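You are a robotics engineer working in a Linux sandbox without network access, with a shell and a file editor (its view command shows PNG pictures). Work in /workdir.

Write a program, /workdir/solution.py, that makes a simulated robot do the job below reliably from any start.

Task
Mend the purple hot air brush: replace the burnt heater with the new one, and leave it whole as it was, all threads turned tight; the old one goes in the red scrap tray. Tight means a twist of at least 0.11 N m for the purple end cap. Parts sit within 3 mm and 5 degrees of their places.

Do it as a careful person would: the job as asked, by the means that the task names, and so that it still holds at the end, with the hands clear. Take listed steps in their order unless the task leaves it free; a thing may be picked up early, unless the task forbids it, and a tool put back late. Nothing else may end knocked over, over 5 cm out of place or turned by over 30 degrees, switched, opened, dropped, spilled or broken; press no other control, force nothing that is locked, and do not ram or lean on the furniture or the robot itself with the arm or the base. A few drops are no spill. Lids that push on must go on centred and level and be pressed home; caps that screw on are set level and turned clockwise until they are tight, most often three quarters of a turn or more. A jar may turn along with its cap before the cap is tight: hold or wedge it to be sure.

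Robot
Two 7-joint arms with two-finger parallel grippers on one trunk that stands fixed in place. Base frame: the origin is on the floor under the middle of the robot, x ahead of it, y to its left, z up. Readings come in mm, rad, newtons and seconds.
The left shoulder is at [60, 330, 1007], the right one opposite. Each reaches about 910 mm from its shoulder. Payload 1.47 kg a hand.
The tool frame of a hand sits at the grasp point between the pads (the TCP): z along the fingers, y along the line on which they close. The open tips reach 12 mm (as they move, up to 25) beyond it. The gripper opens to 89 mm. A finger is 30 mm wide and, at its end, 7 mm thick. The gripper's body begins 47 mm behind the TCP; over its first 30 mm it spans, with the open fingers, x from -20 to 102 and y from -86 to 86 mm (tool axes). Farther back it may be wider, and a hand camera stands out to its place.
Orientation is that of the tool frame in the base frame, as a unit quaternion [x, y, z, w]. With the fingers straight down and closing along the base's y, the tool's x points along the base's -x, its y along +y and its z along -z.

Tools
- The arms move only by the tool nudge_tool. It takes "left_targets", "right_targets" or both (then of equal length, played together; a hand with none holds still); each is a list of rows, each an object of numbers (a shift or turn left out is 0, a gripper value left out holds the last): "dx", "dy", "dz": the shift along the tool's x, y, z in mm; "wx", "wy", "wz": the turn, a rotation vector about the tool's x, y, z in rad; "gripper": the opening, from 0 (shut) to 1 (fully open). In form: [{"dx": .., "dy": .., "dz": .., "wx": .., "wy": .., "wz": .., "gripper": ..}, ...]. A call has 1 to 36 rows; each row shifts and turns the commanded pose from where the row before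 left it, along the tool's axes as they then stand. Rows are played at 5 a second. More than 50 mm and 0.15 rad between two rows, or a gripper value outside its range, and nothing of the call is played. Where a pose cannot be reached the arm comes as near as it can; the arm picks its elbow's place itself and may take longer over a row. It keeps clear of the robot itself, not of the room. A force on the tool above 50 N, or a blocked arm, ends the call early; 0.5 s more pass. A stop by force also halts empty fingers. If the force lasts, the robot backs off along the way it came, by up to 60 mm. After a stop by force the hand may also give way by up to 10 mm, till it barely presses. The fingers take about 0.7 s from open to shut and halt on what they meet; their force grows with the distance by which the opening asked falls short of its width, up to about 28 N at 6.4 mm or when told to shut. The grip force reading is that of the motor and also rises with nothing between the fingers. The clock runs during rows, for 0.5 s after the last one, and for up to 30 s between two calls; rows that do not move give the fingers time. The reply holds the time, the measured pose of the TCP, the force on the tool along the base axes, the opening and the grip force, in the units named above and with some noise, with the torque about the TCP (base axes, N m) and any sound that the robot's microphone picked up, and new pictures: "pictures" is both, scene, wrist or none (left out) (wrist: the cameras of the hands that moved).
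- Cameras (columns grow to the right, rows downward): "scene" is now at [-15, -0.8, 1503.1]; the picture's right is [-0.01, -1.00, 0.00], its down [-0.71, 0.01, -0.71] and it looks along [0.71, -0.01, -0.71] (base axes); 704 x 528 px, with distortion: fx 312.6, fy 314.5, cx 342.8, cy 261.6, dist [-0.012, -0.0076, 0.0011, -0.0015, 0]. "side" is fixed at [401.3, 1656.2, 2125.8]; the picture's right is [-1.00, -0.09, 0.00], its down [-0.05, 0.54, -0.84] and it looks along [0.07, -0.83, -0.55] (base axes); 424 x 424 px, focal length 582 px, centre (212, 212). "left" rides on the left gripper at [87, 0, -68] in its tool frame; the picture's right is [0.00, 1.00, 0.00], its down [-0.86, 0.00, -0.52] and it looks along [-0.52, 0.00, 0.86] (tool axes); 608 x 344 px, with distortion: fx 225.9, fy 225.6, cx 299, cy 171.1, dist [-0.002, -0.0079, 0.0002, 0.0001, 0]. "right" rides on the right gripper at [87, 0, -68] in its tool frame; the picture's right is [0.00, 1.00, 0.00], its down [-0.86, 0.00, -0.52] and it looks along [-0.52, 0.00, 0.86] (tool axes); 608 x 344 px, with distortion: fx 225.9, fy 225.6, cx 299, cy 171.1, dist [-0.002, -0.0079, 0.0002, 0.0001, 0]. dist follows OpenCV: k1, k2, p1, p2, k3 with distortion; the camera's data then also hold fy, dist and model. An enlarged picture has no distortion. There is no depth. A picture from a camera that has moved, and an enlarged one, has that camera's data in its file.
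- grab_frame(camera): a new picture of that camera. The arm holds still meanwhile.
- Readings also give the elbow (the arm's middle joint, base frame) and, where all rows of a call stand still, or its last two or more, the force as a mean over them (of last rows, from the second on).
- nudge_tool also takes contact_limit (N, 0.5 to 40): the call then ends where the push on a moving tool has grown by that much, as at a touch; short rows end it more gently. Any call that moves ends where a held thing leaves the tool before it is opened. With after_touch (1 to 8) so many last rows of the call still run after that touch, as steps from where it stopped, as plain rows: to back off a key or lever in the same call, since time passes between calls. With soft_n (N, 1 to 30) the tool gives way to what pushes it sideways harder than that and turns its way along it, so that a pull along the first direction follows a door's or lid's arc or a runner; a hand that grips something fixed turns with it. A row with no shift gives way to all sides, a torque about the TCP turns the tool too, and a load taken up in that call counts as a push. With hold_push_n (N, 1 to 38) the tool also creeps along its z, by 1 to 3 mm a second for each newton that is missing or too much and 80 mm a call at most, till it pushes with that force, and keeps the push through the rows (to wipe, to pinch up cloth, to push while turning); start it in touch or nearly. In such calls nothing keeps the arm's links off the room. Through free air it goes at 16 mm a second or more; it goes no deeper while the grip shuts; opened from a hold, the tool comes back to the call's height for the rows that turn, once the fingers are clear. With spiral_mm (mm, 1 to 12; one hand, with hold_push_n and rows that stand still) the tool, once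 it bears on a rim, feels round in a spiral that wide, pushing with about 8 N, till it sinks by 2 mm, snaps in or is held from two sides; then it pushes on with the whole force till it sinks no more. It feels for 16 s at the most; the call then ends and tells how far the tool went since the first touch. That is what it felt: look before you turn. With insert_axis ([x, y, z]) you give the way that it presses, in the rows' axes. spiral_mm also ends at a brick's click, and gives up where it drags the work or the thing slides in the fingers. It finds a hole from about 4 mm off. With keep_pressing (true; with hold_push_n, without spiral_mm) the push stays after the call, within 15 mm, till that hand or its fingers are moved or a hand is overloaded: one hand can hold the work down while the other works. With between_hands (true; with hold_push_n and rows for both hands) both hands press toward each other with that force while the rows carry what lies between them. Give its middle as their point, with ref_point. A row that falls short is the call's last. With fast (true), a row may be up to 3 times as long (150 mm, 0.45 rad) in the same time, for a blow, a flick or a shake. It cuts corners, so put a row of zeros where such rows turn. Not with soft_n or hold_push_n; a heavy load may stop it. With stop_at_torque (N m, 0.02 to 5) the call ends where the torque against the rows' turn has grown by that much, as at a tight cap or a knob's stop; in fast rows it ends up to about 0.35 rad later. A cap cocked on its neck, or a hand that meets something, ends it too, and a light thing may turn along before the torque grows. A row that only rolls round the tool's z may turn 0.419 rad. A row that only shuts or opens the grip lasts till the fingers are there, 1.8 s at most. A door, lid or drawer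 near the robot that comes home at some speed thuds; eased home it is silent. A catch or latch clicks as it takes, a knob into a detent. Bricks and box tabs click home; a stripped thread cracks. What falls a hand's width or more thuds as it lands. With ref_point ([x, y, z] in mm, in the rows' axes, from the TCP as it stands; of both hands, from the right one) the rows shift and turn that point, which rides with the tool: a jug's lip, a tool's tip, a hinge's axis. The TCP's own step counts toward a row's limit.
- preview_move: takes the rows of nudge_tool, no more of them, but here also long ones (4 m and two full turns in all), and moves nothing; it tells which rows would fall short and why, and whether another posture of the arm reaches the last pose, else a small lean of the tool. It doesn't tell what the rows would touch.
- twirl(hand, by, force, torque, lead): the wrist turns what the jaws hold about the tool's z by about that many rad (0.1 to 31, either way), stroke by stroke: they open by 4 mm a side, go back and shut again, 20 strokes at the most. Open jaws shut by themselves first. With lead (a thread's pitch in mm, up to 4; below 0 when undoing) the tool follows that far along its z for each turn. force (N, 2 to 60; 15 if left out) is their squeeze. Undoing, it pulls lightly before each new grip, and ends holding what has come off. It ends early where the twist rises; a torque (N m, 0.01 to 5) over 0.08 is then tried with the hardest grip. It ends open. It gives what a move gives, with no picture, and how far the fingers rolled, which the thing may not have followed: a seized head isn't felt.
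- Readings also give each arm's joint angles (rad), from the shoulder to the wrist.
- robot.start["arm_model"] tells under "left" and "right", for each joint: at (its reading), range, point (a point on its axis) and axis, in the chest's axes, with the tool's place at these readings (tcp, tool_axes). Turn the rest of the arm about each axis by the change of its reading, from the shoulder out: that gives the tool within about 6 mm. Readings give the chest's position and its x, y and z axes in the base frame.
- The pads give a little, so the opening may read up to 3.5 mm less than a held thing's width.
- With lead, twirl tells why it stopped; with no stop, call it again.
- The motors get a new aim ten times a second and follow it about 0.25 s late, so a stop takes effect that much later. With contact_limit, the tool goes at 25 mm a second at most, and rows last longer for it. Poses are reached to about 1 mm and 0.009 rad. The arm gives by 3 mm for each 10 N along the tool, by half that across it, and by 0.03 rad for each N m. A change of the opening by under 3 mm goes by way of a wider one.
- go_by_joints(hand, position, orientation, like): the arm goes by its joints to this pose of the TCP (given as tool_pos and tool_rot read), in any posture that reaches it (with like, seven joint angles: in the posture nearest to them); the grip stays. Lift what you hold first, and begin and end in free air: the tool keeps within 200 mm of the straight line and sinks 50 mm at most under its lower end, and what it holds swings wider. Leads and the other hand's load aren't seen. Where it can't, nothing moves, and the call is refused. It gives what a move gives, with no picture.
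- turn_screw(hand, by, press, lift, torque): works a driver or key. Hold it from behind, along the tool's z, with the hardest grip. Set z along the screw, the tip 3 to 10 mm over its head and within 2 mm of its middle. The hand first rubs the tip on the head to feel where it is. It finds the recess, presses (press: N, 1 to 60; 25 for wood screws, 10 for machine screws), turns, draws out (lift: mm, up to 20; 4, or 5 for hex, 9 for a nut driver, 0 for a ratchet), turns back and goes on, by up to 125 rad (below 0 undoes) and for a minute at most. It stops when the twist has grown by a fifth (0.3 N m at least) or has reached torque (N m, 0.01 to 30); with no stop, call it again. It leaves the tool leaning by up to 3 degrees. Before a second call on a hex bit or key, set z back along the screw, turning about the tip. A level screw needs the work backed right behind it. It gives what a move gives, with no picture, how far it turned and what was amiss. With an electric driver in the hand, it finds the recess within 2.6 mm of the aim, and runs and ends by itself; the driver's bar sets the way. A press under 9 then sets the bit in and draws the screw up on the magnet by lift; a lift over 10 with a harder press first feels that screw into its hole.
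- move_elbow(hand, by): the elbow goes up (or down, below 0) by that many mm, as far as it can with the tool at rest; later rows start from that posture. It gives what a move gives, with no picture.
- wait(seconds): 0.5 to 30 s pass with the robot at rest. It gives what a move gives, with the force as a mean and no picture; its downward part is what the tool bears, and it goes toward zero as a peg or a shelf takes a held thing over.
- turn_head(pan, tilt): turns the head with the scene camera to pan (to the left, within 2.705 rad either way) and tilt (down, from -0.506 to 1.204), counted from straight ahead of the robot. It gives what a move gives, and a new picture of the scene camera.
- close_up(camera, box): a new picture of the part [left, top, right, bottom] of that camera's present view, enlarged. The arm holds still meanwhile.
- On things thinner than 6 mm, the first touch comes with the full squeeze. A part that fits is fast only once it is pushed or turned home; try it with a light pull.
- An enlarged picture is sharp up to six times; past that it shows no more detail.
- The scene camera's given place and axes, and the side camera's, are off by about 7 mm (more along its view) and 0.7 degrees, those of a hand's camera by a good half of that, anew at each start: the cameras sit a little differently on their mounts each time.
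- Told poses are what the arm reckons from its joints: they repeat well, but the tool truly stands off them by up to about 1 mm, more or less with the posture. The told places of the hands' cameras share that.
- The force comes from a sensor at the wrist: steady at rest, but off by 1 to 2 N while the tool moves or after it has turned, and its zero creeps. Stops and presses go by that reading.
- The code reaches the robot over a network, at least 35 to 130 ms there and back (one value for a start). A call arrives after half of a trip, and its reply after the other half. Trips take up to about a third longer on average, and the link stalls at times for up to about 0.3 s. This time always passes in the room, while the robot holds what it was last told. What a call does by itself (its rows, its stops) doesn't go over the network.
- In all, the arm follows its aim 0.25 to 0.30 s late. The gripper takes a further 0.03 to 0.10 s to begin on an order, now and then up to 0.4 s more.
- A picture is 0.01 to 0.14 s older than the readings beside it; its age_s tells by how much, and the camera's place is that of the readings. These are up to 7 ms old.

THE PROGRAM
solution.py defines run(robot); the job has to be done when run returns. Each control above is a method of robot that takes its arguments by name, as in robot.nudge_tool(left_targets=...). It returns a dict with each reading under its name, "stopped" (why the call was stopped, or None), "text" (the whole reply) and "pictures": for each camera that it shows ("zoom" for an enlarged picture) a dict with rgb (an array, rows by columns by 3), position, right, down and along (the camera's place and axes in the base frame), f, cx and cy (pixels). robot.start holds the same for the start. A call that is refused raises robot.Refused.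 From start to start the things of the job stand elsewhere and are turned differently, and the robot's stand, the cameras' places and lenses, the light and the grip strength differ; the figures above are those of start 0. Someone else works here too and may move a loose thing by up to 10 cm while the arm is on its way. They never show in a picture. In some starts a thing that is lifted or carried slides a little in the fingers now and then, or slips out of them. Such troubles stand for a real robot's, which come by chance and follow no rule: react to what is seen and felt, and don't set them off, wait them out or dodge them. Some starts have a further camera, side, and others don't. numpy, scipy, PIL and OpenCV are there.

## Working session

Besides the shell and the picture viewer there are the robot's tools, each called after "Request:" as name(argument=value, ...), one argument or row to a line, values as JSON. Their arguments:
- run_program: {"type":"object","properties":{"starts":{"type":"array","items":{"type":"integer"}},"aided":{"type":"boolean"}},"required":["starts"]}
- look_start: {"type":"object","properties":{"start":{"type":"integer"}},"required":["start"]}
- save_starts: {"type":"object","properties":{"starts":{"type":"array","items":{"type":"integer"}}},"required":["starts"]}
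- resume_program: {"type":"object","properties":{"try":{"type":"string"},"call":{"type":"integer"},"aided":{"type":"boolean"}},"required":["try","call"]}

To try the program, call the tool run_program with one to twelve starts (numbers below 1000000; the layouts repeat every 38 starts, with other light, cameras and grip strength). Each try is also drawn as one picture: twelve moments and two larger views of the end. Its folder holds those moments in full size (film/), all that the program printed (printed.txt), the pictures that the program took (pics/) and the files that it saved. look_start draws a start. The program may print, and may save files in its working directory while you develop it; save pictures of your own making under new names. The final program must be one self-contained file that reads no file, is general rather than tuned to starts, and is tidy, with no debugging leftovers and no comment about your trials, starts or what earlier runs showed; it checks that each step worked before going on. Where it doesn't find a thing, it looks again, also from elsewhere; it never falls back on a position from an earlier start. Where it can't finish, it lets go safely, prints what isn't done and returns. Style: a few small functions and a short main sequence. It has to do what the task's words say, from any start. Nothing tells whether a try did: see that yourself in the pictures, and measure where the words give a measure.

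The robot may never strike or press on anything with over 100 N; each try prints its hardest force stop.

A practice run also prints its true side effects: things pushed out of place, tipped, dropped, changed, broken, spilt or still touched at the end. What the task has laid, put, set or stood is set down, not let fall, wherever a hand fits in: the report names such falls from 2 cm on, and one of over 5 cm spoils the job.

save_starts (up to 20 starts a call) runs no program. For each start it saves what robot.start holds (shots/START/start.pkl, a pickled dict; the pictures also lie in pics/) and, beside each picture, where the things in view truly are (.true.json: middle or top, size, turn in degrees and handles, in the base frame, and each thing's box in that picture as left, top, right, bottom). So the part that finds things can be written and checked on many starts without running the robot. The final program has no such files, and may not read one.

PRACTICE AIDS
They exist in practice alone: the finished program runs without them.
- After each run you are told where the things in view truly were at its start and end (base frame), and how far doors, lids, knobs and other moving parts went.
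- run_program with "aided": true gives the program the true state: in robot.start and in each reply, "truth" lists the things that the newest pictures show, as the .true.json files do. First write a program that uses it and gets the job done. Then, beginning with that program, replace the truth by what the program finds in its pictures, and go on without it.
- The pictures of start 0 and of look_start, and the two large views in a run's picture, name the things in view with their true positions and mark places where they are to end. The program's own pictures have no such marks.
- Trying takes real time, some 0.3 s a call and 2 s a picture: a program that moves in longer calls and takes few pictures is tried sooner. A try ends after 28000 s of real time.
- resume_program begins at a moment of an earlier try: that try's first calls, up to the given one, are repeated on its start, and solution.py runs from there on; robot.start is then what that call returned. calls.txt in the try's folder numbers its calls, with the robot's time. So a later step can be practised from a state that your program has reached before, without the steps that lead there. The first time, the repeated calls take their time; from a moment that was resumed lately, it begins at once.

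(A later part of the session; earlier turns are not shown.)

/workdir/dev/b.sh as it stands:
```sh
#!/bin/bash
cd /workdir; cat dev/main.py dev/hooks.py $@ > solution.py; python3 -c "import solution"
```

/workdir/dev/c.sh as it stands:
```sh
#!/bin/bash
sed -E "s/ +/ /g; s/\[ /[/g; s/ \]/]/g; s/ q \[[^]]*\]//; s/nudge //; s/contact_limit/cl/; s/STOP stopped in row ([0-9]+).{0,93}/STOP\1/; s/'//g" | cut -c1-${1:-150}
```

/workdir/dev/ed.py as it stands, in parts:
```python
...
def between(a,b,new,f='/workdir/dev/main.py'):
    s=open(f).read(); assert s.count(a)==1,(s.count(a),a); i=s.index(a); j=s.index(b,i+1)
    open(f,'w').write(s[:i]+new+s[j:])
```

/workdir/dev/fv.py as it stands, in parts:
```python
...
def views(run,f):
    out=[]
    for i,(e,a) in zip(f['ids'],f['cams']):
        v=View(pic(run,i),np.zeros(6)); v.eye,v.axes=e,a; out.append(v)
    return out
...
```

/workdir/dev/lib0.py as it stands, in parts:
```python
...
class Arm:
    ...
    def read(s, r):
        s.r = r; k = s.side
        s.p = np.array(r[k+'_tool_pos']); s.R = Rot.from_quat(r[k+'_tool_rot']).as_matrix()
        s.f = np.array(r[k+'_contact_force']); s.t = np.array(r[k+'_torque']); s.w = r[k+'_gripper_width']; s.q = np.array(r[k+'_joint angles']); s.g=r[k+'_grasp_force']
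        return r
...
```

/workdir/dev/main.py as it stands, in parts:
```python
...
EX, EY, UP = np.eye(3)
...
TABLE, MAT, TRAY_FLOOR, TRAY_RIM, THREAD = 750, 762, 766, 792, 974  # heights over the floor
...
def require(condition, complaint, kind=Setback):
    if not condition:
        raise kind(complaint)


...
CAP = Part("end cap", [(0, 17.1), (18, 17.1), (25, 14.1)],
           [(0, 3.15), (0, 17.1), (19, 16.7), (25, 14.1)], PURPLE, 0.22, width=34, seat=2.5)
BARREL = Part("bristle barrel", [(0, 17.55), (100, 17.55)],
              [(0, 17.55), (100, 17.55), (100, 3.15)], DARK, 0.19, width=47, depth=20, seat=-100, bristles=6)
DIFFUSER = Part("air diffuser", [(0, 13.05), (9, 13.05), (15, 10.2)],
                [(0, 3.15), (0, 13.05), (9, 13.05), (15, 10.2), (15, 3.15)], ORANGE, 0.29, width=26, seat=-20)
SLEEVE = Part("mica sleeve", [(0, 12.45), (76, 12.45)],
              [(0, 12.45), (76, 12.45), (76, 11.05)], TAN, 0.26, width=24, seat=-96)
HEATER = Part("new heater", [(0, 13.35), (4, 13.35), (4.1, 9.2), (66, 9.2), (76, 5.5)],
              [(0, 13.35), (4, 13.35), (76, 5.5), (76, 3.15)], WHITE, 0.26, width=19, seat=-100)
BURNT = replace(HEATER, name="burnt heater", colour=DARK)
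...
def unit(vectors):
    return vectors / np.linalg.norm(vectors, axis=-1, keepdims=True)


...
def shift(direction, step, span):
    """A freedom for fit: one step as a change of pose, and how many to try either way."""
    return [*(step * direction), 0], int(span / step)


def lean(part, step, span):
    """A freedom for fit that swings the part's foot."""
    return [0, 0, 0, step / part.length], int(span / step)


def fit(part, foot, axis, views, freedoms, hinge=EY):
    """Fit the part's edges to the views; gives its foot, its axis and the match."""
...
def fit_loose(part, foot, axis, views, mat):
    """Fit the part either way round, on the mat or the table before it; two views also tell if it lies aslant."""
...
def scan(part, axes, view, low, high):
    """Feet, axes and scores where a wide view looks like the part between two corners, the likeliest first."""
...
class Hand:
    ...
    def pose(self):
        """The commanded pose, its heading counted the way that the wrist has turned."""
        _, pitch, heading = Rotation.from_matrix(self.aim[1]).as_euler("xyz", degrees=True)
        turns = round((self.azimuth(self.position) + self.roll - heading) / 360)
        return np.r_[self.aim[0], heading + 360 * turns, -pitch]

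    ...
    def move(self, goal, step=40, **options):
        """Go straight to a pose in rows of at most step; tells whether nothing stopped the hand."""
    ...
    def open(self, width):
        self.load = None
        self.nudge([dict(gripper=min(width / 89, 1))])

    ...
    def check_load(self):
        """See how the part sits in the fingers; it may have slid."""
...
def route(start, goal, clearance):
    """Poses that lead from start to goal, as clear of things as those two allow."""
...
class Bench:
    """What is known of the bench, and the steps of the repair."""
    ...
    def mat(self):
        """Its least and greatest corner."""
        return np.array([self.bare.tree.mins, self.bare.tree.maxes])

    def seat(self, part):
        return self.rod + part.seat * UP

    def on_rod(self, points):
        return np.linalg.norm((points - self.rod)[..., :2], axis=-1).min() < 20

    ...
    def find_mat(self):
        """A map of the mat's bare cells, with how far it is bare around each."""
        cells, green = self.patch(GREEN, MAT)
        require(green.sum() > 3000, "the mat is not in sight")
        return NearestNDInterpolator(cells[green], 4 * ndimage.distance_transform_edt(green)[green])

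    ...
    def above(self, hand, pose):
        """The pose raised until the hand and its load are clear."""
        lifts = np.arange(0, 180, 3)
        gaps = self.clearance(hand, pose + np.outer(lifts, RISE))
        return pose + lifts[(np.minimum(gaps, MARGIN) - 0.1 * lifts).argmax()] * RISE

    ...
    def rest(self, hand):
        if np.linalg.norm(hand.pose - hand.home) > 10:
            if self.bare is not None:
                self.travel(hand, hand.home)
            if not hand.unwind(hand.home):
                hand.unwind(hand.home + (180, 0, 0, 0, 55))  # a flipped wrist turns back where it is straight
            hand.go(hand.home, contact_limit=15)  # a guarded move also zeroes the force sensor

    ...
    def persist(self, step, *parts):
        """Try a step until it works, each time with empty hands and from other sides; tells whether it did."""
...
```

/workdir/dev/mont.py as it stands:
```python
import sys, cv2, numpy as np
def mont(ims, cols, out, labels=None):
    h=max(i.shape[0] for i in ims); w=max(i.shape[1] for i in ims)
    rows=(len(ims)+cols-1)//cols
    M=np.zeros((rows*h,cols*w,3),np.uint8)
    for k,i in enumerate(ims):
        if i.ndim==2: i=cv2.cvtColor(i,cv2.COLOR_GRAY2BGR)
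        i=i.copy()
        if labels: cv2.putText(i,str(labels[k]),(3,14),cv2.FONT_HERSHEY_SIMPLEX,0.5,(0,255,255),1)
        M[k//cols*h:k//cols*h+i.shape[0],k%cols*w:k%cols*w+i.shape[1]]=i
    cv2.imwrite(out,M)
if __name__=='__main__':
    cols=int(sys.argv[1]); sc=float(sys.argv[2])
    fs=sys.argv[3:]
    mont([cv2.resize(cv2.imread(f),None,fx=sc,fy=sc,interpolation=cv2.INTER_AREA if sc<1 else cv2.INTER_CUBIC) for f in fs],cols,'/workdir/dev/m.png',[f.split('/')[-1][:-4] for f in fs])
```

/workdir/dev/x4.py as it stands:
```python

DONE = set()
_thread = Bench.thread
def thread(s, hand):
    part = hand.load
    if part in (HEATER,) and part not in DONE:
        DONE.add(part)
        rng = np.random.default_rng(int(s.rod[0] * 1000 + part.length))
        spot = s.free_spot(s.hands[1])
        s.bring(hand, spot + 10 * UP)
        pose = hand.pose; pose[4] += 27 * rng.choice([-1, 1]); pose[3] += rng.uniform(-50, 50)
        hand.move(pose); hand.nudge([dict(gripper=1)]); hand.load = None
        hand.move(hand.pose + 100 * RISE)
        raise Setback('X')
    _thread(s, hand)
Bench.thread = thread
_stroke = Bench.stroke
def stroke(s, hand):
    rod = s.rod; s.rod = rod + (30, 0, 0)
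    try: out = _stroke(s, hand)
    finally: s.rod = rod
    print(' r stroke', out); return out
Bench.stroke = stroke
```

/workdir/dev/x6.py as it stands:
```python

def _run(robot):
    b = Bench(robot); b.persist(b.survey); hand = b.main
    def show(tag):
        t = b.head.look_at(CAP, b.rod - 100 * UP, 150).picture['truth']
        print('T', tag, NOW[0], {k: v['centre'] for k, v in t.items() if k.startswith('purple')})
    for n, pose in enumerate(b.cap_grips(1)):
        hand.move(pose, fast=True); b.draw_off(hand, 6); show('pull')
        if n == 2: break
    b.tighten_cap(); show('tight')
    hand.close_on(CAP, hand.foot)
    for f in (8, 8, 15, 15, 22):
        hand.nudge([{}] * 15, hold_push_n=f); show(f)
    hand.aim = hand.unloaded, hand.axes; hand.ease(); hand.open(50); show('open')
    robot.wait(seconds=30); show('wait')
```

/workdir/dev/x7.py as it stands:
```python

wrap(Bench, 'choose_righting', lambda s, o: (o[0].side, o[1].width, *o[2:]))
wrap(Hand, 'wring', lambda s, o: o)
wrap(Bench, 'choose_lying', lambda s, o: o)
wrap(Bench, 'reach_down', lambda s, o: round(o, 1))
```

```bash
cd /workdir; for f in runs/03[0-9]_*/printed.txt; do if grep -q "slipped out" $f; then echo "=== $f"; grep -B5 "slipped out" $f | grep -v "w 63\.\|Setback" | dev/c.sh 130 | tail -11; fi; done | head -190
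```

```text
=== runs/030_start268/printed.txt
=== runs/030_start272/printed.txt
=== runs/030_start281/printed.txt
=== runs/031_start205/printed.txt
 r lift True
S[539.1] thread []
 m[541.1] l n7 [717.9 284.5 896.9 -32.2 -0.1] F [-0.3 0.1 -0.5] Tz 0.0 w 25.3 
 m[544.4] l n5 [637.3 212.8 1015.2 -7.2 -0.3] F [-0.2 0.2 0.] Tz 0.0 w 13.1 
 m[545.1] l n3 [637.5 211.5 1016.2 -7.5 -0.2] F [-0.2 -0.5 -0.3] Tz 0.0 w 0.0 STOP1d: thud]
=== runs/031_start247/printed.txt
 m[649.9] l n1 {cl: 12} [577.2 329.3 797.2 -18.4 -0.2] F [0.1 -0.1 0.] Tz 0.0 w 34.0 
 r lift True
S[649.9] thread []
 m[651.9] l n7 [577.7 329.3 896.8 -18.4 -0.2] F [0.3 0. 0.1] Tz 0.0 w 33.7 [heard: thud]
 m[655.0] l n4 [577.5 330.2 895.7 -18.3 -0.5] F [-0.4 -0.4 -0.3] Tz 0.04 w 0.0 STOP1
=== runs/031_start268/printed.txt
 m[172.7] l n10 [618.9 88.5 1031.7 -23.5 20.2] F [0.4 0.2 0.6] Tz -0.02 w 62.9 
 m[177.1] l n19 {cl: 6} [620.5 87.5 956.6 -23.5 20.1] F [-0.3 -0.2 0.] Tz 0.02 w 62.9 
 m[178.8] l n1 [620.6 87.5 956.8 -23.5 20.1] F [0. -0.1 0.4] Tz 0.02 w 48.3 
 m[180.4] l n5 {cl: 12} [620. 87.5 965.1 -23.5 20.2] F [0. 0.3 -0.9] Tz -0.01 w 48.3 
 m[183.2] l n22 {cl: 12} [619.8 87.4 1012.4 -23.5 20.1] F [-0.1 0.1 0.3] Tz 0.0 w 0.0 STOP12
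=== runs/031_start269/printed.txt
 r lift True
S[132.9] set_down []
 m[133.9] l n2 [619.8 39.6 1034.3 108. -0.] F [-0.3 -0.3 0.] Tz 0.01 w 34.5 
 m[139.1] l n13 [572.8 134.5 1001.8 17. -0.2] F [0.3 -0.6 0.5] Tz 0.01 w 34.5 
 m[141.1] l n7 [575.7 266.8 897.4 -27.9 0.1] F [0.2 0. 0.4] Tz 0.01 w 0.0 [heard: thud]
=== runs/031_start279/printed.txt
 m[240.2] l n1 [803.6 170. 891.5 -26.5 19.9] F [0.2 0. -0.1] Tz 0.0 w 25.2 
 f26 air diffuser l[33] k2 [803.4 170.9 859.4] d [0.3 0.6 -0.] lean 0.0 s 0.49 err [-0.6 0.8 -1.1] tilt 0 yaw -98.0
 f27 air diffuser l[33] k4 [802.9 171.1 858.9] d [-0.2 0.9 -0.5] lean 1.3 s 0.50 err [-0.9 1. -1.6] tilt 0 yaw -98.0
 m[241.3] l n1 [805.1 171.5 891.6 -26.5 19.9] F [0.4 0. 0.2] Tz -0.01 w 25.2 
 m[246.6] l n23 {cl: 5} [806.3 170.2 805.7 -26.5 19.8] F [0.4 0. -0.2] Tz -0.01 w 0.0 STOP23
=== runs/032_start305/printed.txt
 m[314.0] l n5 {cl: 12} [620.3 238. 801.8 -18.7 20.] F [-0.2 0. 0.] Tz 0.0 w 26.5 
 m[314.8] l n1 {cl: 12} [620.3 238. 801.5 -18.7 20.] F [0. 0. -0.2] Tz 0.0 w 26.5 
 r lift True
 m[316.9] l n7 [620.1 238.2 900.6 -18.7 19.8] F [0.1 -0.1 -0.2] Tz 0.0 w 26.5 
 m[320.6] l n7 [738. 200.4 989.7 -39.6 60.3] F [-0.3 0.4 -0.2] Tz -0.01 w 0.0 [heard: thud]
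--
 m[451.0] l n8 [572.5 -86.1 896.3 -167.3 -0.] F [0.1 0.2 -1.] Tz -0.01 w 26.5 
 m[455.7] l n12 [641.4 -22.8 899. -89.8 0.1] F [-0.1 -0.1 -1.2] Tz -0.03 w 26.5 
 m[458.9] l n13 [686.8 176.8 930.2 -5.3 0.4] F [0.2 -0.5 0.] Tz -0.04 w 26.5 
 m[461.1] l n8 [669.1 286.4 898.4 45.9 -0.2] F [0.6 -0.2 -0.1] Tz -0.03 w 25.9 
 m[465.0] l n26 {cl: 6} [669.6 286. 838.4 45.8 -0.2] F [-0.4 0.2 0.1] Tz 0.0 w 0.0 STOP17
=== runs/032_start308/printed.txt
 m[336.4] l n5 {cl: 12} [623.2 143.3 988.9 -18.7 20.1] F [-0.2 -1.2 -0.8] Tz 0.0 w 24.9 
 m[338.3] l n7 {cl: 12} [623.4 143.9 1024.3 -18.7 20.1] F [0.1 0. -0.2] Tz -0.01 w 24.9 
 r lift True
 m[339.1] l n1 [623.3 143.9 1036.7 -18.7 20.] F [0.1 0.2 -0.2] Tz -0.01 w 24.9 
 m[343.5] l n6 [652.5 134.4 1024.1 -43.8 47.7] F [-0.1 -0.1 0.] Tz 0.03 w 0.0 STOP6
=== runs/032_start310/printed.txt
 m[712.3] l n1 [661.6 121.3 787. 45.2 0.1] F [0.1 0. -0.2] Tz 0.0 w 50.2 
 m[713.4] l n1 [661.5 121.4 786.8 45.2 0.1] F [0. -0.1 -0.1] Tz -0.01 w 33.8 
 m[715.7] l n8 [661.4 121.7 895.8 45.3 -0.1] F [0.2 -0.1 -0.5] Tz 0.0 w 33.8 
 m[718.8] l n11 [534.4 269. 894.7 -29.4 -0.1] F [-0.2 -0.1 -0.1] Tz -0.01 w 33.8 
 m[722.2] l n25 {cl: 6} [534.7 269.1 844.8 -29.4 -0.] F [0.1 -0.1 -0.4] Tz -0.01 w 0.0 STOP15
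=== runs/032_start313/printed.txt
S[671.1] set_down []
 m[675.8] l n5 [619.3 127.4 1027.9 -36.2 1.3] F [-16. -7.1 27.6] Tz 0.44 w 30.1 
 m[676.7] l n1 [622.3 137.4 1025.5 -35.3 1.3] F [3.6 -7.7 15.3] Tz 0.25 w 30.7 
 m[677.5] l n10 {cl: 6} [622.4 145.2 1010.3 -35.8 0.5] F [-0.2 0.2 -0.2] Tz 0.0 w 0.0 STOP1
=== runs/033_start347/printed.txt
 m[1270.2] l n1 [533.7 329.8 791.1 -20.4 10.3] F [0.4 -0.2 0.3] Tz 0.0 w 34.0 
 m[1271.8] l n5 {cl: 12} [533.7 329.8 799.5 -20.4 10.3] F [-0.6 0.2 -1.1] Tz -0.01 w 34.0 
 m[1272.7] l n1 {cl: 12} [533.7 329.6 799.4 -20.4 10.3] F [-0.1 0. -0.1] Tz 0.0 w 34.0 
 r lift True
 m[1274.8] l n7 [534.1 329.9 898.7 -20.4 10.3] F [0. -0.2 0.2] Tz 0.0 w 0.0 
=== runs/033_start355/printed.txt
 r lift True
 r free_spot (array([708.6, 262.2, 762.]), [687.0, -125.0, 766.0])
S[234.2] set_down []
 m[235.8] l n5 [710.7 261.3 947.8 -21.4 20.1] F [0.1 0.2 -0.8] Tz -0.01 w 35.2 
 m[238.2] l n9 [710.9 264.5 947.9 38.6 20.] F [0.1 0.7 0.2] Tz 0.0 w 0.0 
--
 r lift True
 r free_spot (array([780.6, -29.8, 762.]), [687.0, -125.0, 766.0])
S[1054.3] set_down []
 m[1056.5] r n10 {cl: 6} [609.8 169.9 1087.1 176. -30.3] F [0.1 0.1 0.] Tz -0.01 w 0.0 STOP8rd: thud]
=== runs/034_start381/printed.txt
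S[133.7] set_down []
 m[134.7] l n2 [620.6 141.2 1033.5 116.4 -0.1] F [-0.1 0. -0.6] Tz 0.01 w 34.0 
 m[139.0] l n7 [625. 262.6 989.2 70.7 -0.4] F [0.1 -0.1 -0.2] Tz 0.0 w 34.0 
 m[141.8] l n13 [590.5 310.6 922.5 6. -0.3] F [-0.1 0.2 -0.6] Tz 0.0 w 0.0 STOP11d: thud]
 m[143.1] l n1 [591.2 311.1 921.6 6.1 -0.6] F [0. 0.5 -0.6] Tz 0.0 w 50.0 
=== runs/034_start391/printed.txt
 m[488.9] l n11 {cl: 3.5} [633.4 80.6 787.4 -6.7 55.4] F [0.1 -0.6 0.6] Tz 0.02 w 41.6 STOP10 
 m[489.7] l n1 [633.1 80.7 789.2 -6.7 55.4] F [0.3 -0.4 0.1] Tz 0.01 w 41.6 
 m[495.3] l n1 [631.9 75.4 790.4 -7.1 55.3] F [-2.9 -4.8 1.2] Tz -0.11 w 30.0 
 m[497.5] l n8 [633.6 80.5 895. -6.5 55.3] F [0.4 -0.3 0.1] Tz 0.02 w 0.0 
 m[498.7] l n1 [633.7 80.6 894.8 -6.5 55.3] F [0.2 -0.1 -0.1] Tz 0.0 w 42.4 
--
 m[918.0] l n8 [700.9 426.5 899.7 -87.4 19.9] F [0. -0.4 0.] Tz 0.01 w 26.4 
 m[922.9] l n10 [603.7 246.7 920.9 -20.5 20.] F [1. -0.3 0.2] Tz 0.0 w 26.4 
 m[927.5] l n20 [636.2 101.7 899.3 117.7 20.1] F [-0.3 -0.4 -0.2] Tz 0.01 w 26.4 
 m[931.6] l n26 {cl: 6} [636. 101.3 836.7 117.6 19.9] F [0.2 -0.1 -0.3] Tz 0.02 w 0.0 STOP18
 m[932.8] l n1 [635.8 101.6 836.2 117.6 20.1] F [0.5 0.1 0.1] Tz 0.03 w 41.6 
=== runs/035_start437/printed.txt
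S[131.1] set_down []
 m[132.1] l n2 [619.4 139.3 1034.4 115.9 0.2] F [-0.1 0. -0.4] Tz 0.0 w 34.0 
 m[136.6] l n7 [625.9 263.6 989.5 70.3 6.1] F [-0.1 -0.2 -0.4] Tz 0.01 w 34.0 
 m[140.7] l n13 [582. 330.6 897.6 -18.8 -0.1] F [0.1 -0.1 -0.1] Tz 0.01 w 0.0 STOP13d: thud]
 m[141.9] l n1 [581.9 330.6 897.6 -18.8 -0.1] F [0. 0.1 -0.1] Tz 0.01 w 50.0 
=== runs/036_start20/printed.txt
 m[185.2] r n9 [609.8 -233.5 949.5 -35.1 20.2] F [-0.2 0.4 0.6] Tz 0.0 w 47.3 [heard: thud]
 f22 bristle barrel r[28] k2 [606.2 -233.3 868.3] d [-3.4 0.3 -0.] lean 0.0 s 0.15 
 f23 bristle barrel r[28] k4 [613.5 -236.8 871.3] d [3.8 -3.1 20.9] lean 2.6 s 0.16 
 m[186.4] r n1 [610.5 -234. 947.4 -35. 20.1] F [-0.2 0.1 0.3] Tz 0.0 w 0.0 STOP1
=== runs/036_start21/printed.txt
 f20 end cap l[23] k2 [576.9 331.4 866.5] d [-0.6 -0.1 -0.] lean 0.0 s 0.49 
 f21 end cap l[23] k4 [577. 331.3 866.6] d [-0.4 -0.1 2.8] lean 0.3 s 0.49 
 m[144.4] l n1 [578.5 331.5 895.9 -18.8 0.2] F [-0.1 0.1 0.2] Tz -0.01 w 33.9 
 m[147.3] l n25 {cl: 5} [578.4 331.5 857.5 -18.8 0.2] F [-0.5 -0.2 0.2] Tz 0.02 w 0.0 STOP12d: thud]
 m[148.6] l n1 [578.1 331.5 857.1 -18.8 0.2] F [-0.6 0. -0.1] Tz 0.0 w 50.3 
--
 m[596.0] l n1 {cl: 12} [663. 363.5 850.1 -19.2 19.9] F [0.2 -0.3 -0.5] Tz 0.01 w 48.8 
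 r lift True
S[596.0] thread []
 m[598.0] l n7 [663. 363.7 927.9 -19.1 20.3] F [-0.2 0.5 1.3] Tz -0.02 w 0.0 STOP7
=== runs/036_start24/printed.txt
 m[232.2] l n4 [664.9 223.2 895. -38.4 -0.1] F [-0.3 0.2 0.1] Tz 0.01 w 24.7 
 f26 air diffuser l[32] k2 [666.7 224.5 866.7] d [1.5 1.5 0.] lean 0.0 s 0.18 
 f27 air diffuser l[32] k4 [674.2 216.7 875.9] d [8.9 -6.2 11.9] lean 11.4 s 0.21 
 m[233.3] l n1 [664.9 223. 895.5 -38.4 -0.1] F [-0.3 0.3 0.3] Tz 0.0 w 0.0 STOP1
 m[234.6] l n1 [664.9 223. 895.5 -38.4 -0.1] F [-0.2 0.2 0.2] Tz 0.01 w 41.6 
=== runs/036_start458/printed.txt
 m[180.9] l n19 {cl: 6} [620.7 89.5 955.7 -23.4 20.1] F [0.1 0.2 0.] Tz -0.01 w 62.8 
 m[182.4] l n1 [620.8 89.5 956.2 -23.4 20.1] F [0. 0.1 0.2] Tz 0.01 w 48.4 
 m[184.0] l n5 {cl: 12} [621.2 89.4 964.2 -23.4 20.1] F [0.2 0. -0.6] Tz 0.0 w 48.4 
 m[187.4] l n22 {cl: 12} [621.8 89.3 1027.1 -23.2 20.] F [-0.1 -0.1 0.3] Tz 0.01 w 0.0 STOP15
=== runs/037_start499/printed.txt
 f18 end cap l[25] k2 [530.1 328.6 866.6] d [1. 0.2 -0.] lean 0.0 s 0.52 err [0.1 0.6 -0.9] tilt 0 yaw 44.0
 f19 end cap l[25] k4 [530.3 328.6 866.4] d [1.1 0.1 2.5] lean 0.9 s 0.53 err [0.1 0.6 -1.1] tilt 0 yaw 44.0
 m[148.8] l n1 [527.9 328.2 895.8 -20.3 -0.2] F [1.1 0.1 -0.2] Tz 0.01 w 33.8 
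 m[153.2] l n25 {cl: 5} [528.1 328.4 826. -20.3 -0.1] F [-0.1 0.1 -0.1] Tz 0.0 w 0.0 STOP20
 m[154.5] l n1 [527.9 328.4 826.1 -20.3 -0.2] F [-0.1 -0.1 -0.1] Tz -0.01 w 50.0 
=== runs/037_start59/printed.txt
 m[1075.0] r n1 [592. -37.8 790.4 -50.7 55.1] F [-0.7 -0.3 0.] Tz 0.09 w 35.1 
 m[1076.0] r n1 [592. -37.8 790.3 -50.7 55.1] F [-0.6 -0.3 0.3] Tz 0.07 w 18.9 
S[1076.0] set_down []
 m[1078.2] r n8 [592.9 -39.5 887.1 -51. 55.2] F [-0.3 -0.6 0.4] Tz 0.06 w 0.0 STOP8
 m[1079.4] r n1 [591.8 -38.8 886.6 -50.7 55.1] F [-0.3 -0.4 -0.1] Tz 0.07 w 34.8 
--
 m[2045.9] l n5 {cl: 12} [670.6 271.6 798.5 -33.7 -0.] F [-0.2 0.2 -0.2] Tz 0.0 w 25.5 
 m[2046.7] l n1 {cl: 12} [670.5 271.6 798. -33.7 -0.] F [0.3 -0.1 -0.2] Tz 0.0 w 25.5 
 r lift True
 m[2048.7] l n7 [670.5 271.6 897. -33.7 0.1] F [-0.5 0.3 0.5] Tz 0.0 w 0.0 
 m[2049.8] l n1 [670.4 271.8 896.6 -33.7 0.1] F [-0.2 -0.2 0.2] Tz 0.0 w 42.5 
=== runs/037_start63/printed.txt
 m[664.5] l n5 {cl: 12} [656.1 269. 849.5 -23. 20.] F [-0.2 0.2 -0.7] Tz -0.02 w 48.3 
 m[665.4] l n1 {cl: 12} [656.1 268.9 849.3 -23. 20.] F [0. 0. -0.7] Tz 0.0 w 48.3 
 r lift True
 m[667.4] l n7 [657. 269.3 924.6 -23. 20.6] F [0.1 -0.6 0.9] Tz 0.05 w 0.0 STOP7
=== runs/038_start58/printed.txt
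 m[1561.4] l n1 [490.8 -102.8 790.5 -2.3 55.] F [0. -0.1 0.1] Tz 0.01 w 34.8 
 m[1562.7] l n1 [490.9 -102.7 790.8 -2.3 54.9] F [0.4 -0.1 0.6] Tz 0.01 w 18.8 
S[1562.7] set_down []
 m[1564.9] l n8 [490. -103.1 902.1 -2.3 54.9] F [-0.1 0.1 0.1] Tz -0.03 w 0.0 [heard: thud]
 m[1566.2] l n1 [490.1 -103.2 902.4 -2.3 54.9] F [0.2 0. 0.] Tz -0.01 w 34.8 
=== runs/038_start59/printed.txt
 m[489.0] l n1 [665.7 278.1 789.4 -31. -19.9] F [-0.7 -0.5 -0.1] Tz -0.05 w 48.5 
 r choose_lying [714.7 75.1 790.6 -127.9 -20.]
 m[491.4] l n8 [665.9 278.6 892.8 -30.9 -20.1] F [0. 0.2 -1.6] Tz 0.0 w 48.5 
 m[495.6] l n12 [701.3 240. 900.6 -90.2 -2.4] F [-1. 0.5 0.2] Tz -0.02 w 0.0 STOP11
--
 m[591.5] l n1 [615.9 211.2 789.2 73.6 -19.9] F [0. 0.1 2.6] Tz -0.03 w 48.1 
 r choose_lying [672. 38.6 790.6 -116.6 -20.]
 m[593.7] l n9 [615.5 210.5 868.1 73.5 -20.] F [0.3 -0.4 0.2] Tz -0.02 w 0.0 STOP8
=== runs/038_start64/printed.txt
 f66 end cap l[71] k2 [625.5 331.2 867.] d [-1.2 1.1 -0.] lean 0.0 s 0.50 err [-1.5 1.3 -0.5] tilt 0 yaw -84.0
 f67 end cap l[71] k4 [625.5 331.3 866.8] d [-1.2 1.2 2.5] lean 0.3 s 0.51 err [-1.5 1.3 -0.7] tilt 0 yaw -84.0
 m[507.1] l n1 [617.2 332.5 887.6 -17.1 59.8] F [-0.3 0. 0.1] Tz 0.0 w 34.0 
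 m[509.8] l n25 {cl: 5} [616.5 333.6 850.4 -16.9 59.8] F [0.1 0.1 0.] Tz -0.02 w 0.0 STOP11
 m[511.0] l n1 [616.4 333.6 850.5 -17.1 59.8] F [0. 0. 0.] Tz 0.0 w 50.0 
=== runs/039_start540/printed.txt
 f19 end cap l[23] k2 [525.8 269.4 867.2] d [-1.9 1. 0.] lean 0.0 s 0.53 
 f20 end cap l[23] k4 [526. 269.3 866.9] d [-1.8 0.9 2.5] lean 1.0 s 0.55 
 m[149.7] l n1 [529.3 267. 897.2 -29.7 -0.2] F [0.1 0.1 -0.3] Tz 0.0 w 34.0 
 m[152.1] l n25 {cl: 5} [529.7 267.1 868. -29.7 -0.1] F [-0.2 0. 0.] Tz -0.01 w 0.0 STOP10
 m[153.3] l n1 [529.6 267.1 867.9 -29.7 -0.1] F [-0.1 -0.3 -0.1] Tz 0.0 w 49.7 
--
 f30 air diffuser l[36] k2 [676.9 116.3 866.9] d [-1.2 0.4 -0.] lean 0.0 s 0.53 
 f31 air diffuser l[36] k4 [677.7 115.9 868.] d [-0.4 0. 3.8] lean 0.3 s 0.56 
 m[244.8] l n1 [679.7 115.7 894.9 -29.5 -0.] F [0.5 0. 0.1] Tz 0.0 w 26.5 
 m[248.5] l n25 {cl: 5} [679.8 115.3 840.8 -29.5 -0.] F [0.2 -0.3 -0.4] Tz 0.0 w 0.0 STOP16
 m[249.7] l n1 [679.6 115.4 840.6 -29.5 -0.1] F [0.1 0.1 -0.1] Tz 0.0 w 42.1 
=== runs/039_start542/printed.txt
 m[309.7] l n2 [520.4 89.2 1087.7 -27.6 19.9] F [-0.1 0.1 -0.6] Tz 0.0 w 47.7 
 m[313.1] l n1 [520.1 104.2 1084.1 -28.2 15.4] F [-0.4 -3.4 -0.1] Tz 0.02 w 47.7 
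 m[314.0] l n1 [520.1 105.3 1083.8 -27.7 14.7] F [0.2 -2.7 0.3] Tz 0.02 w 47.7 
```

```bash
cd /workdir; grep -E "r calibrate|r find_tray" runs/039_start542/printed.txt | cut -c1-200; grep -nE "^ f[0-9]+ (end cap|new heater)" runs/039_start542/printed.txt | sed -n '1,60p' | awk -F: '$1>105 && $1<182' | dev/c.sh 140 | tail -12; grep -nE " (30[0-9]|31[0-9]|32[0-4])\.[0-9]" runs/039_start542/calls.txt | cut -c1-120 | head -30; head -3 runs/039_start542/calls.txt | cut -c1-200; cat dev/ed.py; cat dev/fv.py
```

```text
 r calibrate ('left', array([519.9,  90. , 974.1]), array([ 2. ,  0.9,  1.7,  0.9, -0.5, -0.4]))
 r calibrate ('right', array([520.1,  90.2, 974.3]), array([ 7.2, -0.9, -1.3,  0.8, -1.7,  1.3]))
 r calibrate ('scene', array([519.9,  90. , 974.1]), array([ 3. ,  0.4,  0.7,  0.7, -4.2, -0.6]))
114: f49 new heater l[34] k2 [479.3 317.3 867.] d [2.5 -1.8 -0.] lean 0.0 s 0.35 
115: f50 new heater l[34] k4 [482.4 315.9 868.] d [5.6 -3.2 3.7] lean 9.8 s 0.37 
121: f51 new heater l[35] k2 [478.5 317.6 762.] d [0.6 -0.4 0.] lean 0.0 s 0.62 
130: f52 end cap l[37] k3 [519.9 90.1 974.7] d [0. 0.1 -1.9] lean 0.0 s 0.55 
137: f53 end cap l[38] k3 [520.1 92. 975.8] d [0.3 2. 1.1] lean 0.0 s 0.56 
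144: f54 end cap l[39] k3 [520.5 90.2 977.] d [0.6 0.2 1.2] lean 0.0 s 0.54 
151: f55 end cap l[40] k3 [520.8 89.9 978.3] d [0.9 -0.1 1.3] lean 0.0 s 0.54 
158: f56 end cap l[41] k3 [520.4 89.6 979.3] d [0.5 -0.5 1.1] lean 0.0 s 0.53 
169: f57 end cap l[42] k2 [549.1 266.3 867.2] d [-0.7 0.7 -0.] lean 0.0 s 0.54 
170: f58 end cap l[42] k4 [549.5 266.2 867.4] d [-0.4 0.5 2.8] lean 1.0 s 0.56 
176: f59 end cap l[43] k2 [550.9 265.5 762.] d [1. -0.5 0.] lean 0.0 s 0.41 
157:157 300.0 s nudge_tool
158:158 301.8 s nudge_tool
159:159 303.5 s nudge_tool
160:160 308.6 s nudge_tool
161:161 309.7 s nudge_tool
162:162 313.1 s nudge_tool
163:163 314.0 s nudge_tool
164:164 315.4 s nudge_tool
165:165 316.9 s nudge_tool
166:166 320.2 s nudge_tool
167:167 321.9 s nudge_tool
168:168 322.9 s go_by_joints
169:169 323.8 s nudge_tool
170:170 324.0 s close_up
1 3.3 s go_by_joints
2 4.2 s nudge_tool
3 7.5 s go_by_joints
def sub(*pairs, f='/workdir/dev/main.py'):
    s=open(f).read()
    for a,b in zip(pairs[::2],pairs[1::2]):
        assert s.count(a)==1,(s.count(a),a)
        s=s.replace(a,b)
    open(f,'w').write(s)
def between(a,b,new,f='/workdir/dev/main.py'):
    s=open(f).read(); assert s.count(a)==1,(s.count(a),a); i=s.index(a); j=s.index(b,i+1)
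    open(f,'w').write(s[:i]+new+s[j:])
"""fv.py size cols run:fit,fit ... -> dev/m.png ; 'p12' shows picture 12"""
import sys,pickle,functools,glob; sys.path.insert(0,'/workdir/dev')
from main import *
from mont import mont
np.set_printoptions(precision=2,suppress=True,linewidth=200)
PARTS={p.name:p for p in list(globals().values()) if isinstance(p,Part)}
@functools.lru_cache(3)
def load(run): return pickle.load(open(f'/workdir/runs/{run}/log.pkl','rb'))
def pic(run,i): p=load(run)['pics'][i]; return dict(p,rgb=cv2.imdecode(p['rgb'],1))
def views(run,f):
    out=[]
    for i,(e,a) in zip(f['ids'],f['cams']):
        v=View(pic(run,i),np.zeros(6)); v.eye,v.axes=e,a; out.append(v)
    return out
def draw(part,foot,axis,v,crop):
    im=v.rgb[:,:,::-1].copy(); px=v.project(outline(part,foot,axis,v)[0])
    c=(px.min(0)+px.max(0))/2; h=max(np.ptp(px,axis=0).max()/2*1.3,45); k=crop/2/h
    im=cv2.warpAffine(im,np.array([[k,0,crop/2-k*c[0]],[0,k,crop/2-k*c[1]]]),(crop,crop),flags=cv2.INTER_CUBIC); px=(px-c)*k+crop/2
    for p in px: cv2.circle(im,tuple(int(x*16) for x in p),10,(0,255,255),-1,cv2.LINE_AA,4)
    return im
if __name__=='__main__':
    size,cols=int(sys.argv[1]),int(sys.argv[2]); ims=[];L=[]
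    for a in sys.argv[3:]:
        run,fs=a.split(':')
        for k in fs.split(','):
            if k[0]=='p':
                im=pic(run,int(k[1:]))['rgb'][:,:,::-1]; s=size/im.shape[1]; ims.append(cv2.resize(im,None,fx=s,fy=s,interpolation=cv2.INTER_AREA)); L.append(run[4:]+k); continue
            f=load(run)['fits'][int(k)]
            for v in views(run,f): ims.append(draw(PARTS[f['part']],*f['out'][:2],v,size)); L.append(f"{run[9:]} f{k} {f['out'][2]:.2f}")
    mont(ims,cols,'/workdir/dev/m.png',L)
```

```bash
cd /workdir/dev; cmp main.py main_v11.py; python3 - <<'E'
from ed import *
between('def fit_loose(', 'def scan(', '''def fit_loose(part, foot, axis, views, mat):
    """Fit the part either way round, level or propped up at one end, on the mat or the table before it."""
    middle = foot + part.length / 2 * axis
    rests = [(UP, 0), (-UP, 0)] if part.squat else [(UP, 0)]  # its axis, and by how much that raises its middle
    freedoms, ray = [shift(EX, 1, 6), shift(EY, 1, 6)], middle - views[0].eye
    if abs(axis[2]) < 0.9:
        slopes = (0, -0.15, 0.15, -0.3, 0.3) if len(views) > 1 else (0,) if part.squat else (0, -0.3, 0.3)
        rests = [(unit(axis * (way, way, 0) + (part.taper + slope) * UP), abs(slope) * part.length / 2)
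                 for way in (1, -1) for slope in slopes]
        freedoms = [shift(unit(axis * (1, 1, 0)), 2, 14), shift(np.cross(UP, axis), 1.5, 14), lean(part, 2, 10)]
    if len(views) > 1:
        rests = [(axis, 0) for axis, _ in rests]
        freedoms.append(shift(UP, 3, 15))
    elif middle[0] < mat[0, 0]:
        rests += [(axis, rise + TABLE - MAT) for axis, rise in rests]
    return max((fit(part, middle + rise * ray / ray[2] - part.length / 2 * axis, axis, views, freedoms, UP)
                for axis, rise in rests), key=lambda found: found[2])


''')
between('    def travel(self', '        for pose in route(', '''    def rise(self, hand):
        start = self.above(hand, hand.pose)
        if start[2] > hand.pose[2]:
            require(hand.move(start, 15), f"the {hand.side} hand cannot rise")

    def travel(self, hand, goal):
        """Rise clear and go to where the goal lies straight below, with the other hand out of the way."""
        if goal is not hand.home:
            self.rest(next(other for other in self.hands if other is not hand))
        self.rise(hand)
        if hand.load and self.on_rod(hand.foot):
            hand.check_load()  # a part that has slid down would catch on the rod
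            self.rise(hand)
''')
E
cat > x9.py <<'E'

def _run(robot):
    b = Bench(robot)
    k = np.array([1, 1, 1, 573, 573, 573])
    b.hands[0].camera.mount_error = np.array([2., .9, 1.7, .9, -.5, -.4]) / k
    b.hands[1].camera.mount_error = np.array([7.2, -.9, -1.3, .8, -1.7, 1.3]) / k
    b.head.mount_error = np.array([3., .4, .7, .7, -4.2, -.6]) / k
    b.rod = np.array([520.4, 89.9, 977.1])
    b.bare = b.find_mat()
    b.feet = {p: b.seat(p) for p in (DIFFUSER, SLEEVE, BURNT)}
    b.feet[CAP] = np.array([550.9, 265.5, 762]); b.feet[HEATER] = np.array([478.5, 317.6, 762])
    print('Setback: result', b.persist(b.take_off, BARREL))
    b.persist(b.clear_hands)
E
cd ..; dev/b.sh dev/x7.py dev/x9.py
```

```text
(no output)
```

Request:
resume_program(
  try="039_start542",
  call=169,
  aided=true,
)

```text
start 542: the program ran to its end; ended at 324 s after 0 calls; force stops 0; side effects: none; picture: runs/040_start542/film.png
truly, at the start (base frame, mm): bristle barrel middle [520.0, 90.0, 924.0], turned -90.0 degrees; new heater middle [363.0, -8.0, 759.0], turned -73.0 degrees; purple end cap middle [520.0, 90.0, 987.0], turned -90.0 degrees; scrap top [625.0, -130.0, 766.0], turned -90.0 degrees; purple brush handle middle [519.0, 90.0, 872.0], turned -90.0 degrees
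truly, at the end (base frame, mm): mica sleeve middle [521.0, 94.0, 920.0], turned -94.0 degrees; air diffuser middle [521.0, 94.0, 965.0], turned -72.0 degrees; bristle barrel middle [556.0, 153.0, 801.0], turned 23.0 degrees; new heater middle [478.0, 318.0, 800.0], turned 171.0 degrees; purple end cap middle [550.0, 266.0, 774.0], turned 43.0 degrees; scrap top [625.0, -130.0, 766.0], turned -90.0 degrees; brush leaflet middle [618.0, -470.0, 883.0], turned -103.0 degrees
```

```bash
cd /workdir; cat runs/040_start542/printed.txt | cut -c1-200 | head -30; grep -l "start\[" dev/x*.py; grep -n "start" dev/x5.py dev/x6.py dev/x4.py | head
```

```text
CRASH Traceback (most recent call last):
  File "solution.py", line 1190, in run
    try: _run(Spy(robot))
         ~~~~^^^^^^^^^^^^
  File "solution.py", line 1200, in _run
    b = Bench(robot)
  File "solution.py", line 613, in __init__
    self.hands = [Hand(robot, "left"), Hand(robot, "right")]
                  ~~~~^^^^^^^^^^^^^^^
  File "solution.py", line 385, in __init__
    self.camera = Camera(robot, side)
                  ~~~~~~^^^^^^^^^^^^^
  File "solution.py", line 294, in __init__
    self.told = robot.start["pictures"][name]
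                ~~~~~~~~~~~~~~~~~~~~~~~^^^^^^
KeyError: 'left'

END 0.0 cpu 1                                                                                                                                                                                           
dev/x5.py
dev/x8.py
dev/x5.py:6:        s.rng = np.random.default_rng(int(s.robot.start['left_tool_pos'][0] * 10)); s.victim = (BARREL, BARREL, SLEEVE, HEATER)[s.rng.integers(4)]
dev/x6.py:6:        print('T', tag, NOW[0], {k: v['centre'] for k, v in t.items() if k.startswith('purple')})
```

```bash
cd /workdir; python3 - <<'E'
s=open('dev/x9.py').read()
s=s.replace("    b = Bench(robot)\n","    robot.start = dict(robot.start, pictures={c: robot.grab_frame(camera=c)['pictures'][c] for c in ('left', 'right', 'scene')})\n    b = Bench(robot)\n")
open('dev/x9.py','w').write(s)
E
dev/b.sh dev/x7.py dev/x9.py
```

```text
(no output)
```

Request:
resume_program(
  try="039_start542",
  call=169,
  aided=true,
)

```text
start 542: the program ran to its end; ended at 525 s after 106 calls; force stops 0; side effects: none; picture: runs/041_start542/film.png
truly, at the start (base frame, mm): bristle barrel middle [520.0, 90.0, 924.0], turned -90.0 degrees; new heater middle [363.0, -8.0, 759.0], turned -73.0 degrees; purple end cap middle [520.0, 90.0, 987.0], turned -90.0 degrees; scrap top [625.0, -130.0, 766.0], turned -90.0 degrees; purple brush handle middle [519.0, 90.0, 872.0], turned -90.0 degrees
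truly, at the end (base frame, mm): mica sleeve middle [521.0, 93.0, 920.0], turned -94.0 degrees; air diffuser middle [521.0, 93.0, 966.0], turned -72.0 degrees; bristle barrel middle [622.0, 319.0, 812.0], turned -54.0 degrees; new heater middle [478.0, 318.0, 800.0], turned 171.0 degrees; purple end cap middle [550.0, 266.0, 774.0], turned 43.0 degrees; scrap top [625.0, -130.0, 766.0], turned -90.0 degrees; brush leaflet middle [618.0, -470.0, 883.0], turned -103.0 degrees
```

```bash
cd /workdir; grep -vE "^  m" runs/041_start542/printed.txt | dev/c.sh 150 | awk '!/^ f/ || / s 0\.[3-9]/' | head -70
```

```text
S[0.0] take_off [bristle barrel]
S[0.0] search [bristle barrel]
 f0 rods thread l[6, 7] k3 [520.8 93.8 977.4] d [0.4 3.9 -1.7] lean 0.0 s 0.59 
S[349.1] search [bristle barrel]
 f5 bristle barrel l[9] k3 [435.2 334.7 785.5] d [4.6 -2.2 0.] lean 3.2 s 0.32 err [-70.8 182.4 -15.5] tilt 116 yaw 23.0
 f8 bristle barrel l[10] k3 [331.8 -169.8 785.5] d [-0.6 8.3 0.] lean 0.2 s 0.48 err [-174.2 -322.6 -15.5] tilt 116 yaw 23.0
 f11 bristle barrel l[10] k3 [431.7 -169.4 785.5] d [-0.7 8.7 0.] lean 0.2 s 0.35 err [-174.3 -322.6 -15.5] tilt 116 yaw 23.0
 f14 bristle barrel l[10] k3 [331.8 -174.1 773.5] d [1. 8.9 0.] lean 0.4 s 0.31 err [-174.2 -327.4 -27.5] tilt 116 yaw 23.0
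 f32 bristle barrel l[12] k3 [302.4 309.1 785.5] d [-4. 5.2 0.] lean 3.3 s 0.30 err [-292.3 124.4 -15.5] tilt 116 yaw 23.0
S[352.6] stand_up [bristle barrel]
Setback: the bristle barrel does not lie where it seemed to.
S[409.1] take_off [bristle barrel]
S[409.1] search [bristle barrel]
 f54 rods thread l[22, 23] k3 [520.8 93.9 977.5] d [-0. 0. -1.9] lean 0.0 s 0.58 
S[432.6] search [bristle barrel]
 f63 bristle barrel l[26] k3 [534.2 109.8 814.9] d [-3.8 0.4 0.] lean 8.8 s 0.33 err [0.1 -0.6 -0.5] tilt 116 yaw 23.0
 f72 bristle barrel l[27] k3 [533.5 110.2 814.9] d [-2.6 1.3 0.] lean 1.3 s 0.33 err [0.5 -0.8 -0.5] tilt 116 yaw 23.0
S[436.2] stand_up [bristle barrel]
 f83 bristle barrel l[31, 32] k4 [527.8 109.7 812.3] d [-6.5 -0.2 -3.2] lean 5.3 s 0.32 err [-2.3 -3.2 -3.7] tilt 116 yaw 23.0
 r choose_righting (left, 47, array([569.2, 173.9, 787.5, -122.8, 55.]), np.int64(-35), array([622.8, 317.9, 762.]))
 r reach_down -0.9
S[498.0] set_down []
 f90 bristle barrel l[33] k2 [528. 109.4 906.5] d [0.1 0.3 1.] lean 0.0 s 0.40 err [-2.3 -3.4 -2.2] tilt 116 yaw 22.0
 f91 bristle barrel l[33] k4 [531.5 114.8 915.9] d [12.9 20.2 5.1] lean 8.3 s 0.56 err [-0.2 -0.2 0.5] tilt 116 yaw 22.0
 f92 bristle barrel l[34] k2 [626.2 307.1 867.6] d [0. 1.2 -0.2] lean 0.0 s 0.49 err [-0.1 1. 1.] tilt 9 yaw -55.0
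 f93 bristle barrel l[34] k4 [627.1 304.6 867.5] d [-0. 1.2 17.6] lean 1.4 s 0.63 err [0.3 -0.3 0.8] tilt 9 yaw -55.0
 f94 bristle barrel l[35] k2 [621.2 320. 762.] d [-1.6 2.1 0.] lean 0.0 s 0.38 err [-0.8 1. 0.] tilt 0 yaw -54.0
Setback: result True
END 525.2 cpu 62 
```

```bash
cd /workdir; python3 dev/fv.py 420 3 041_start542:p26,p31,p10
```

```text
(no output)
```

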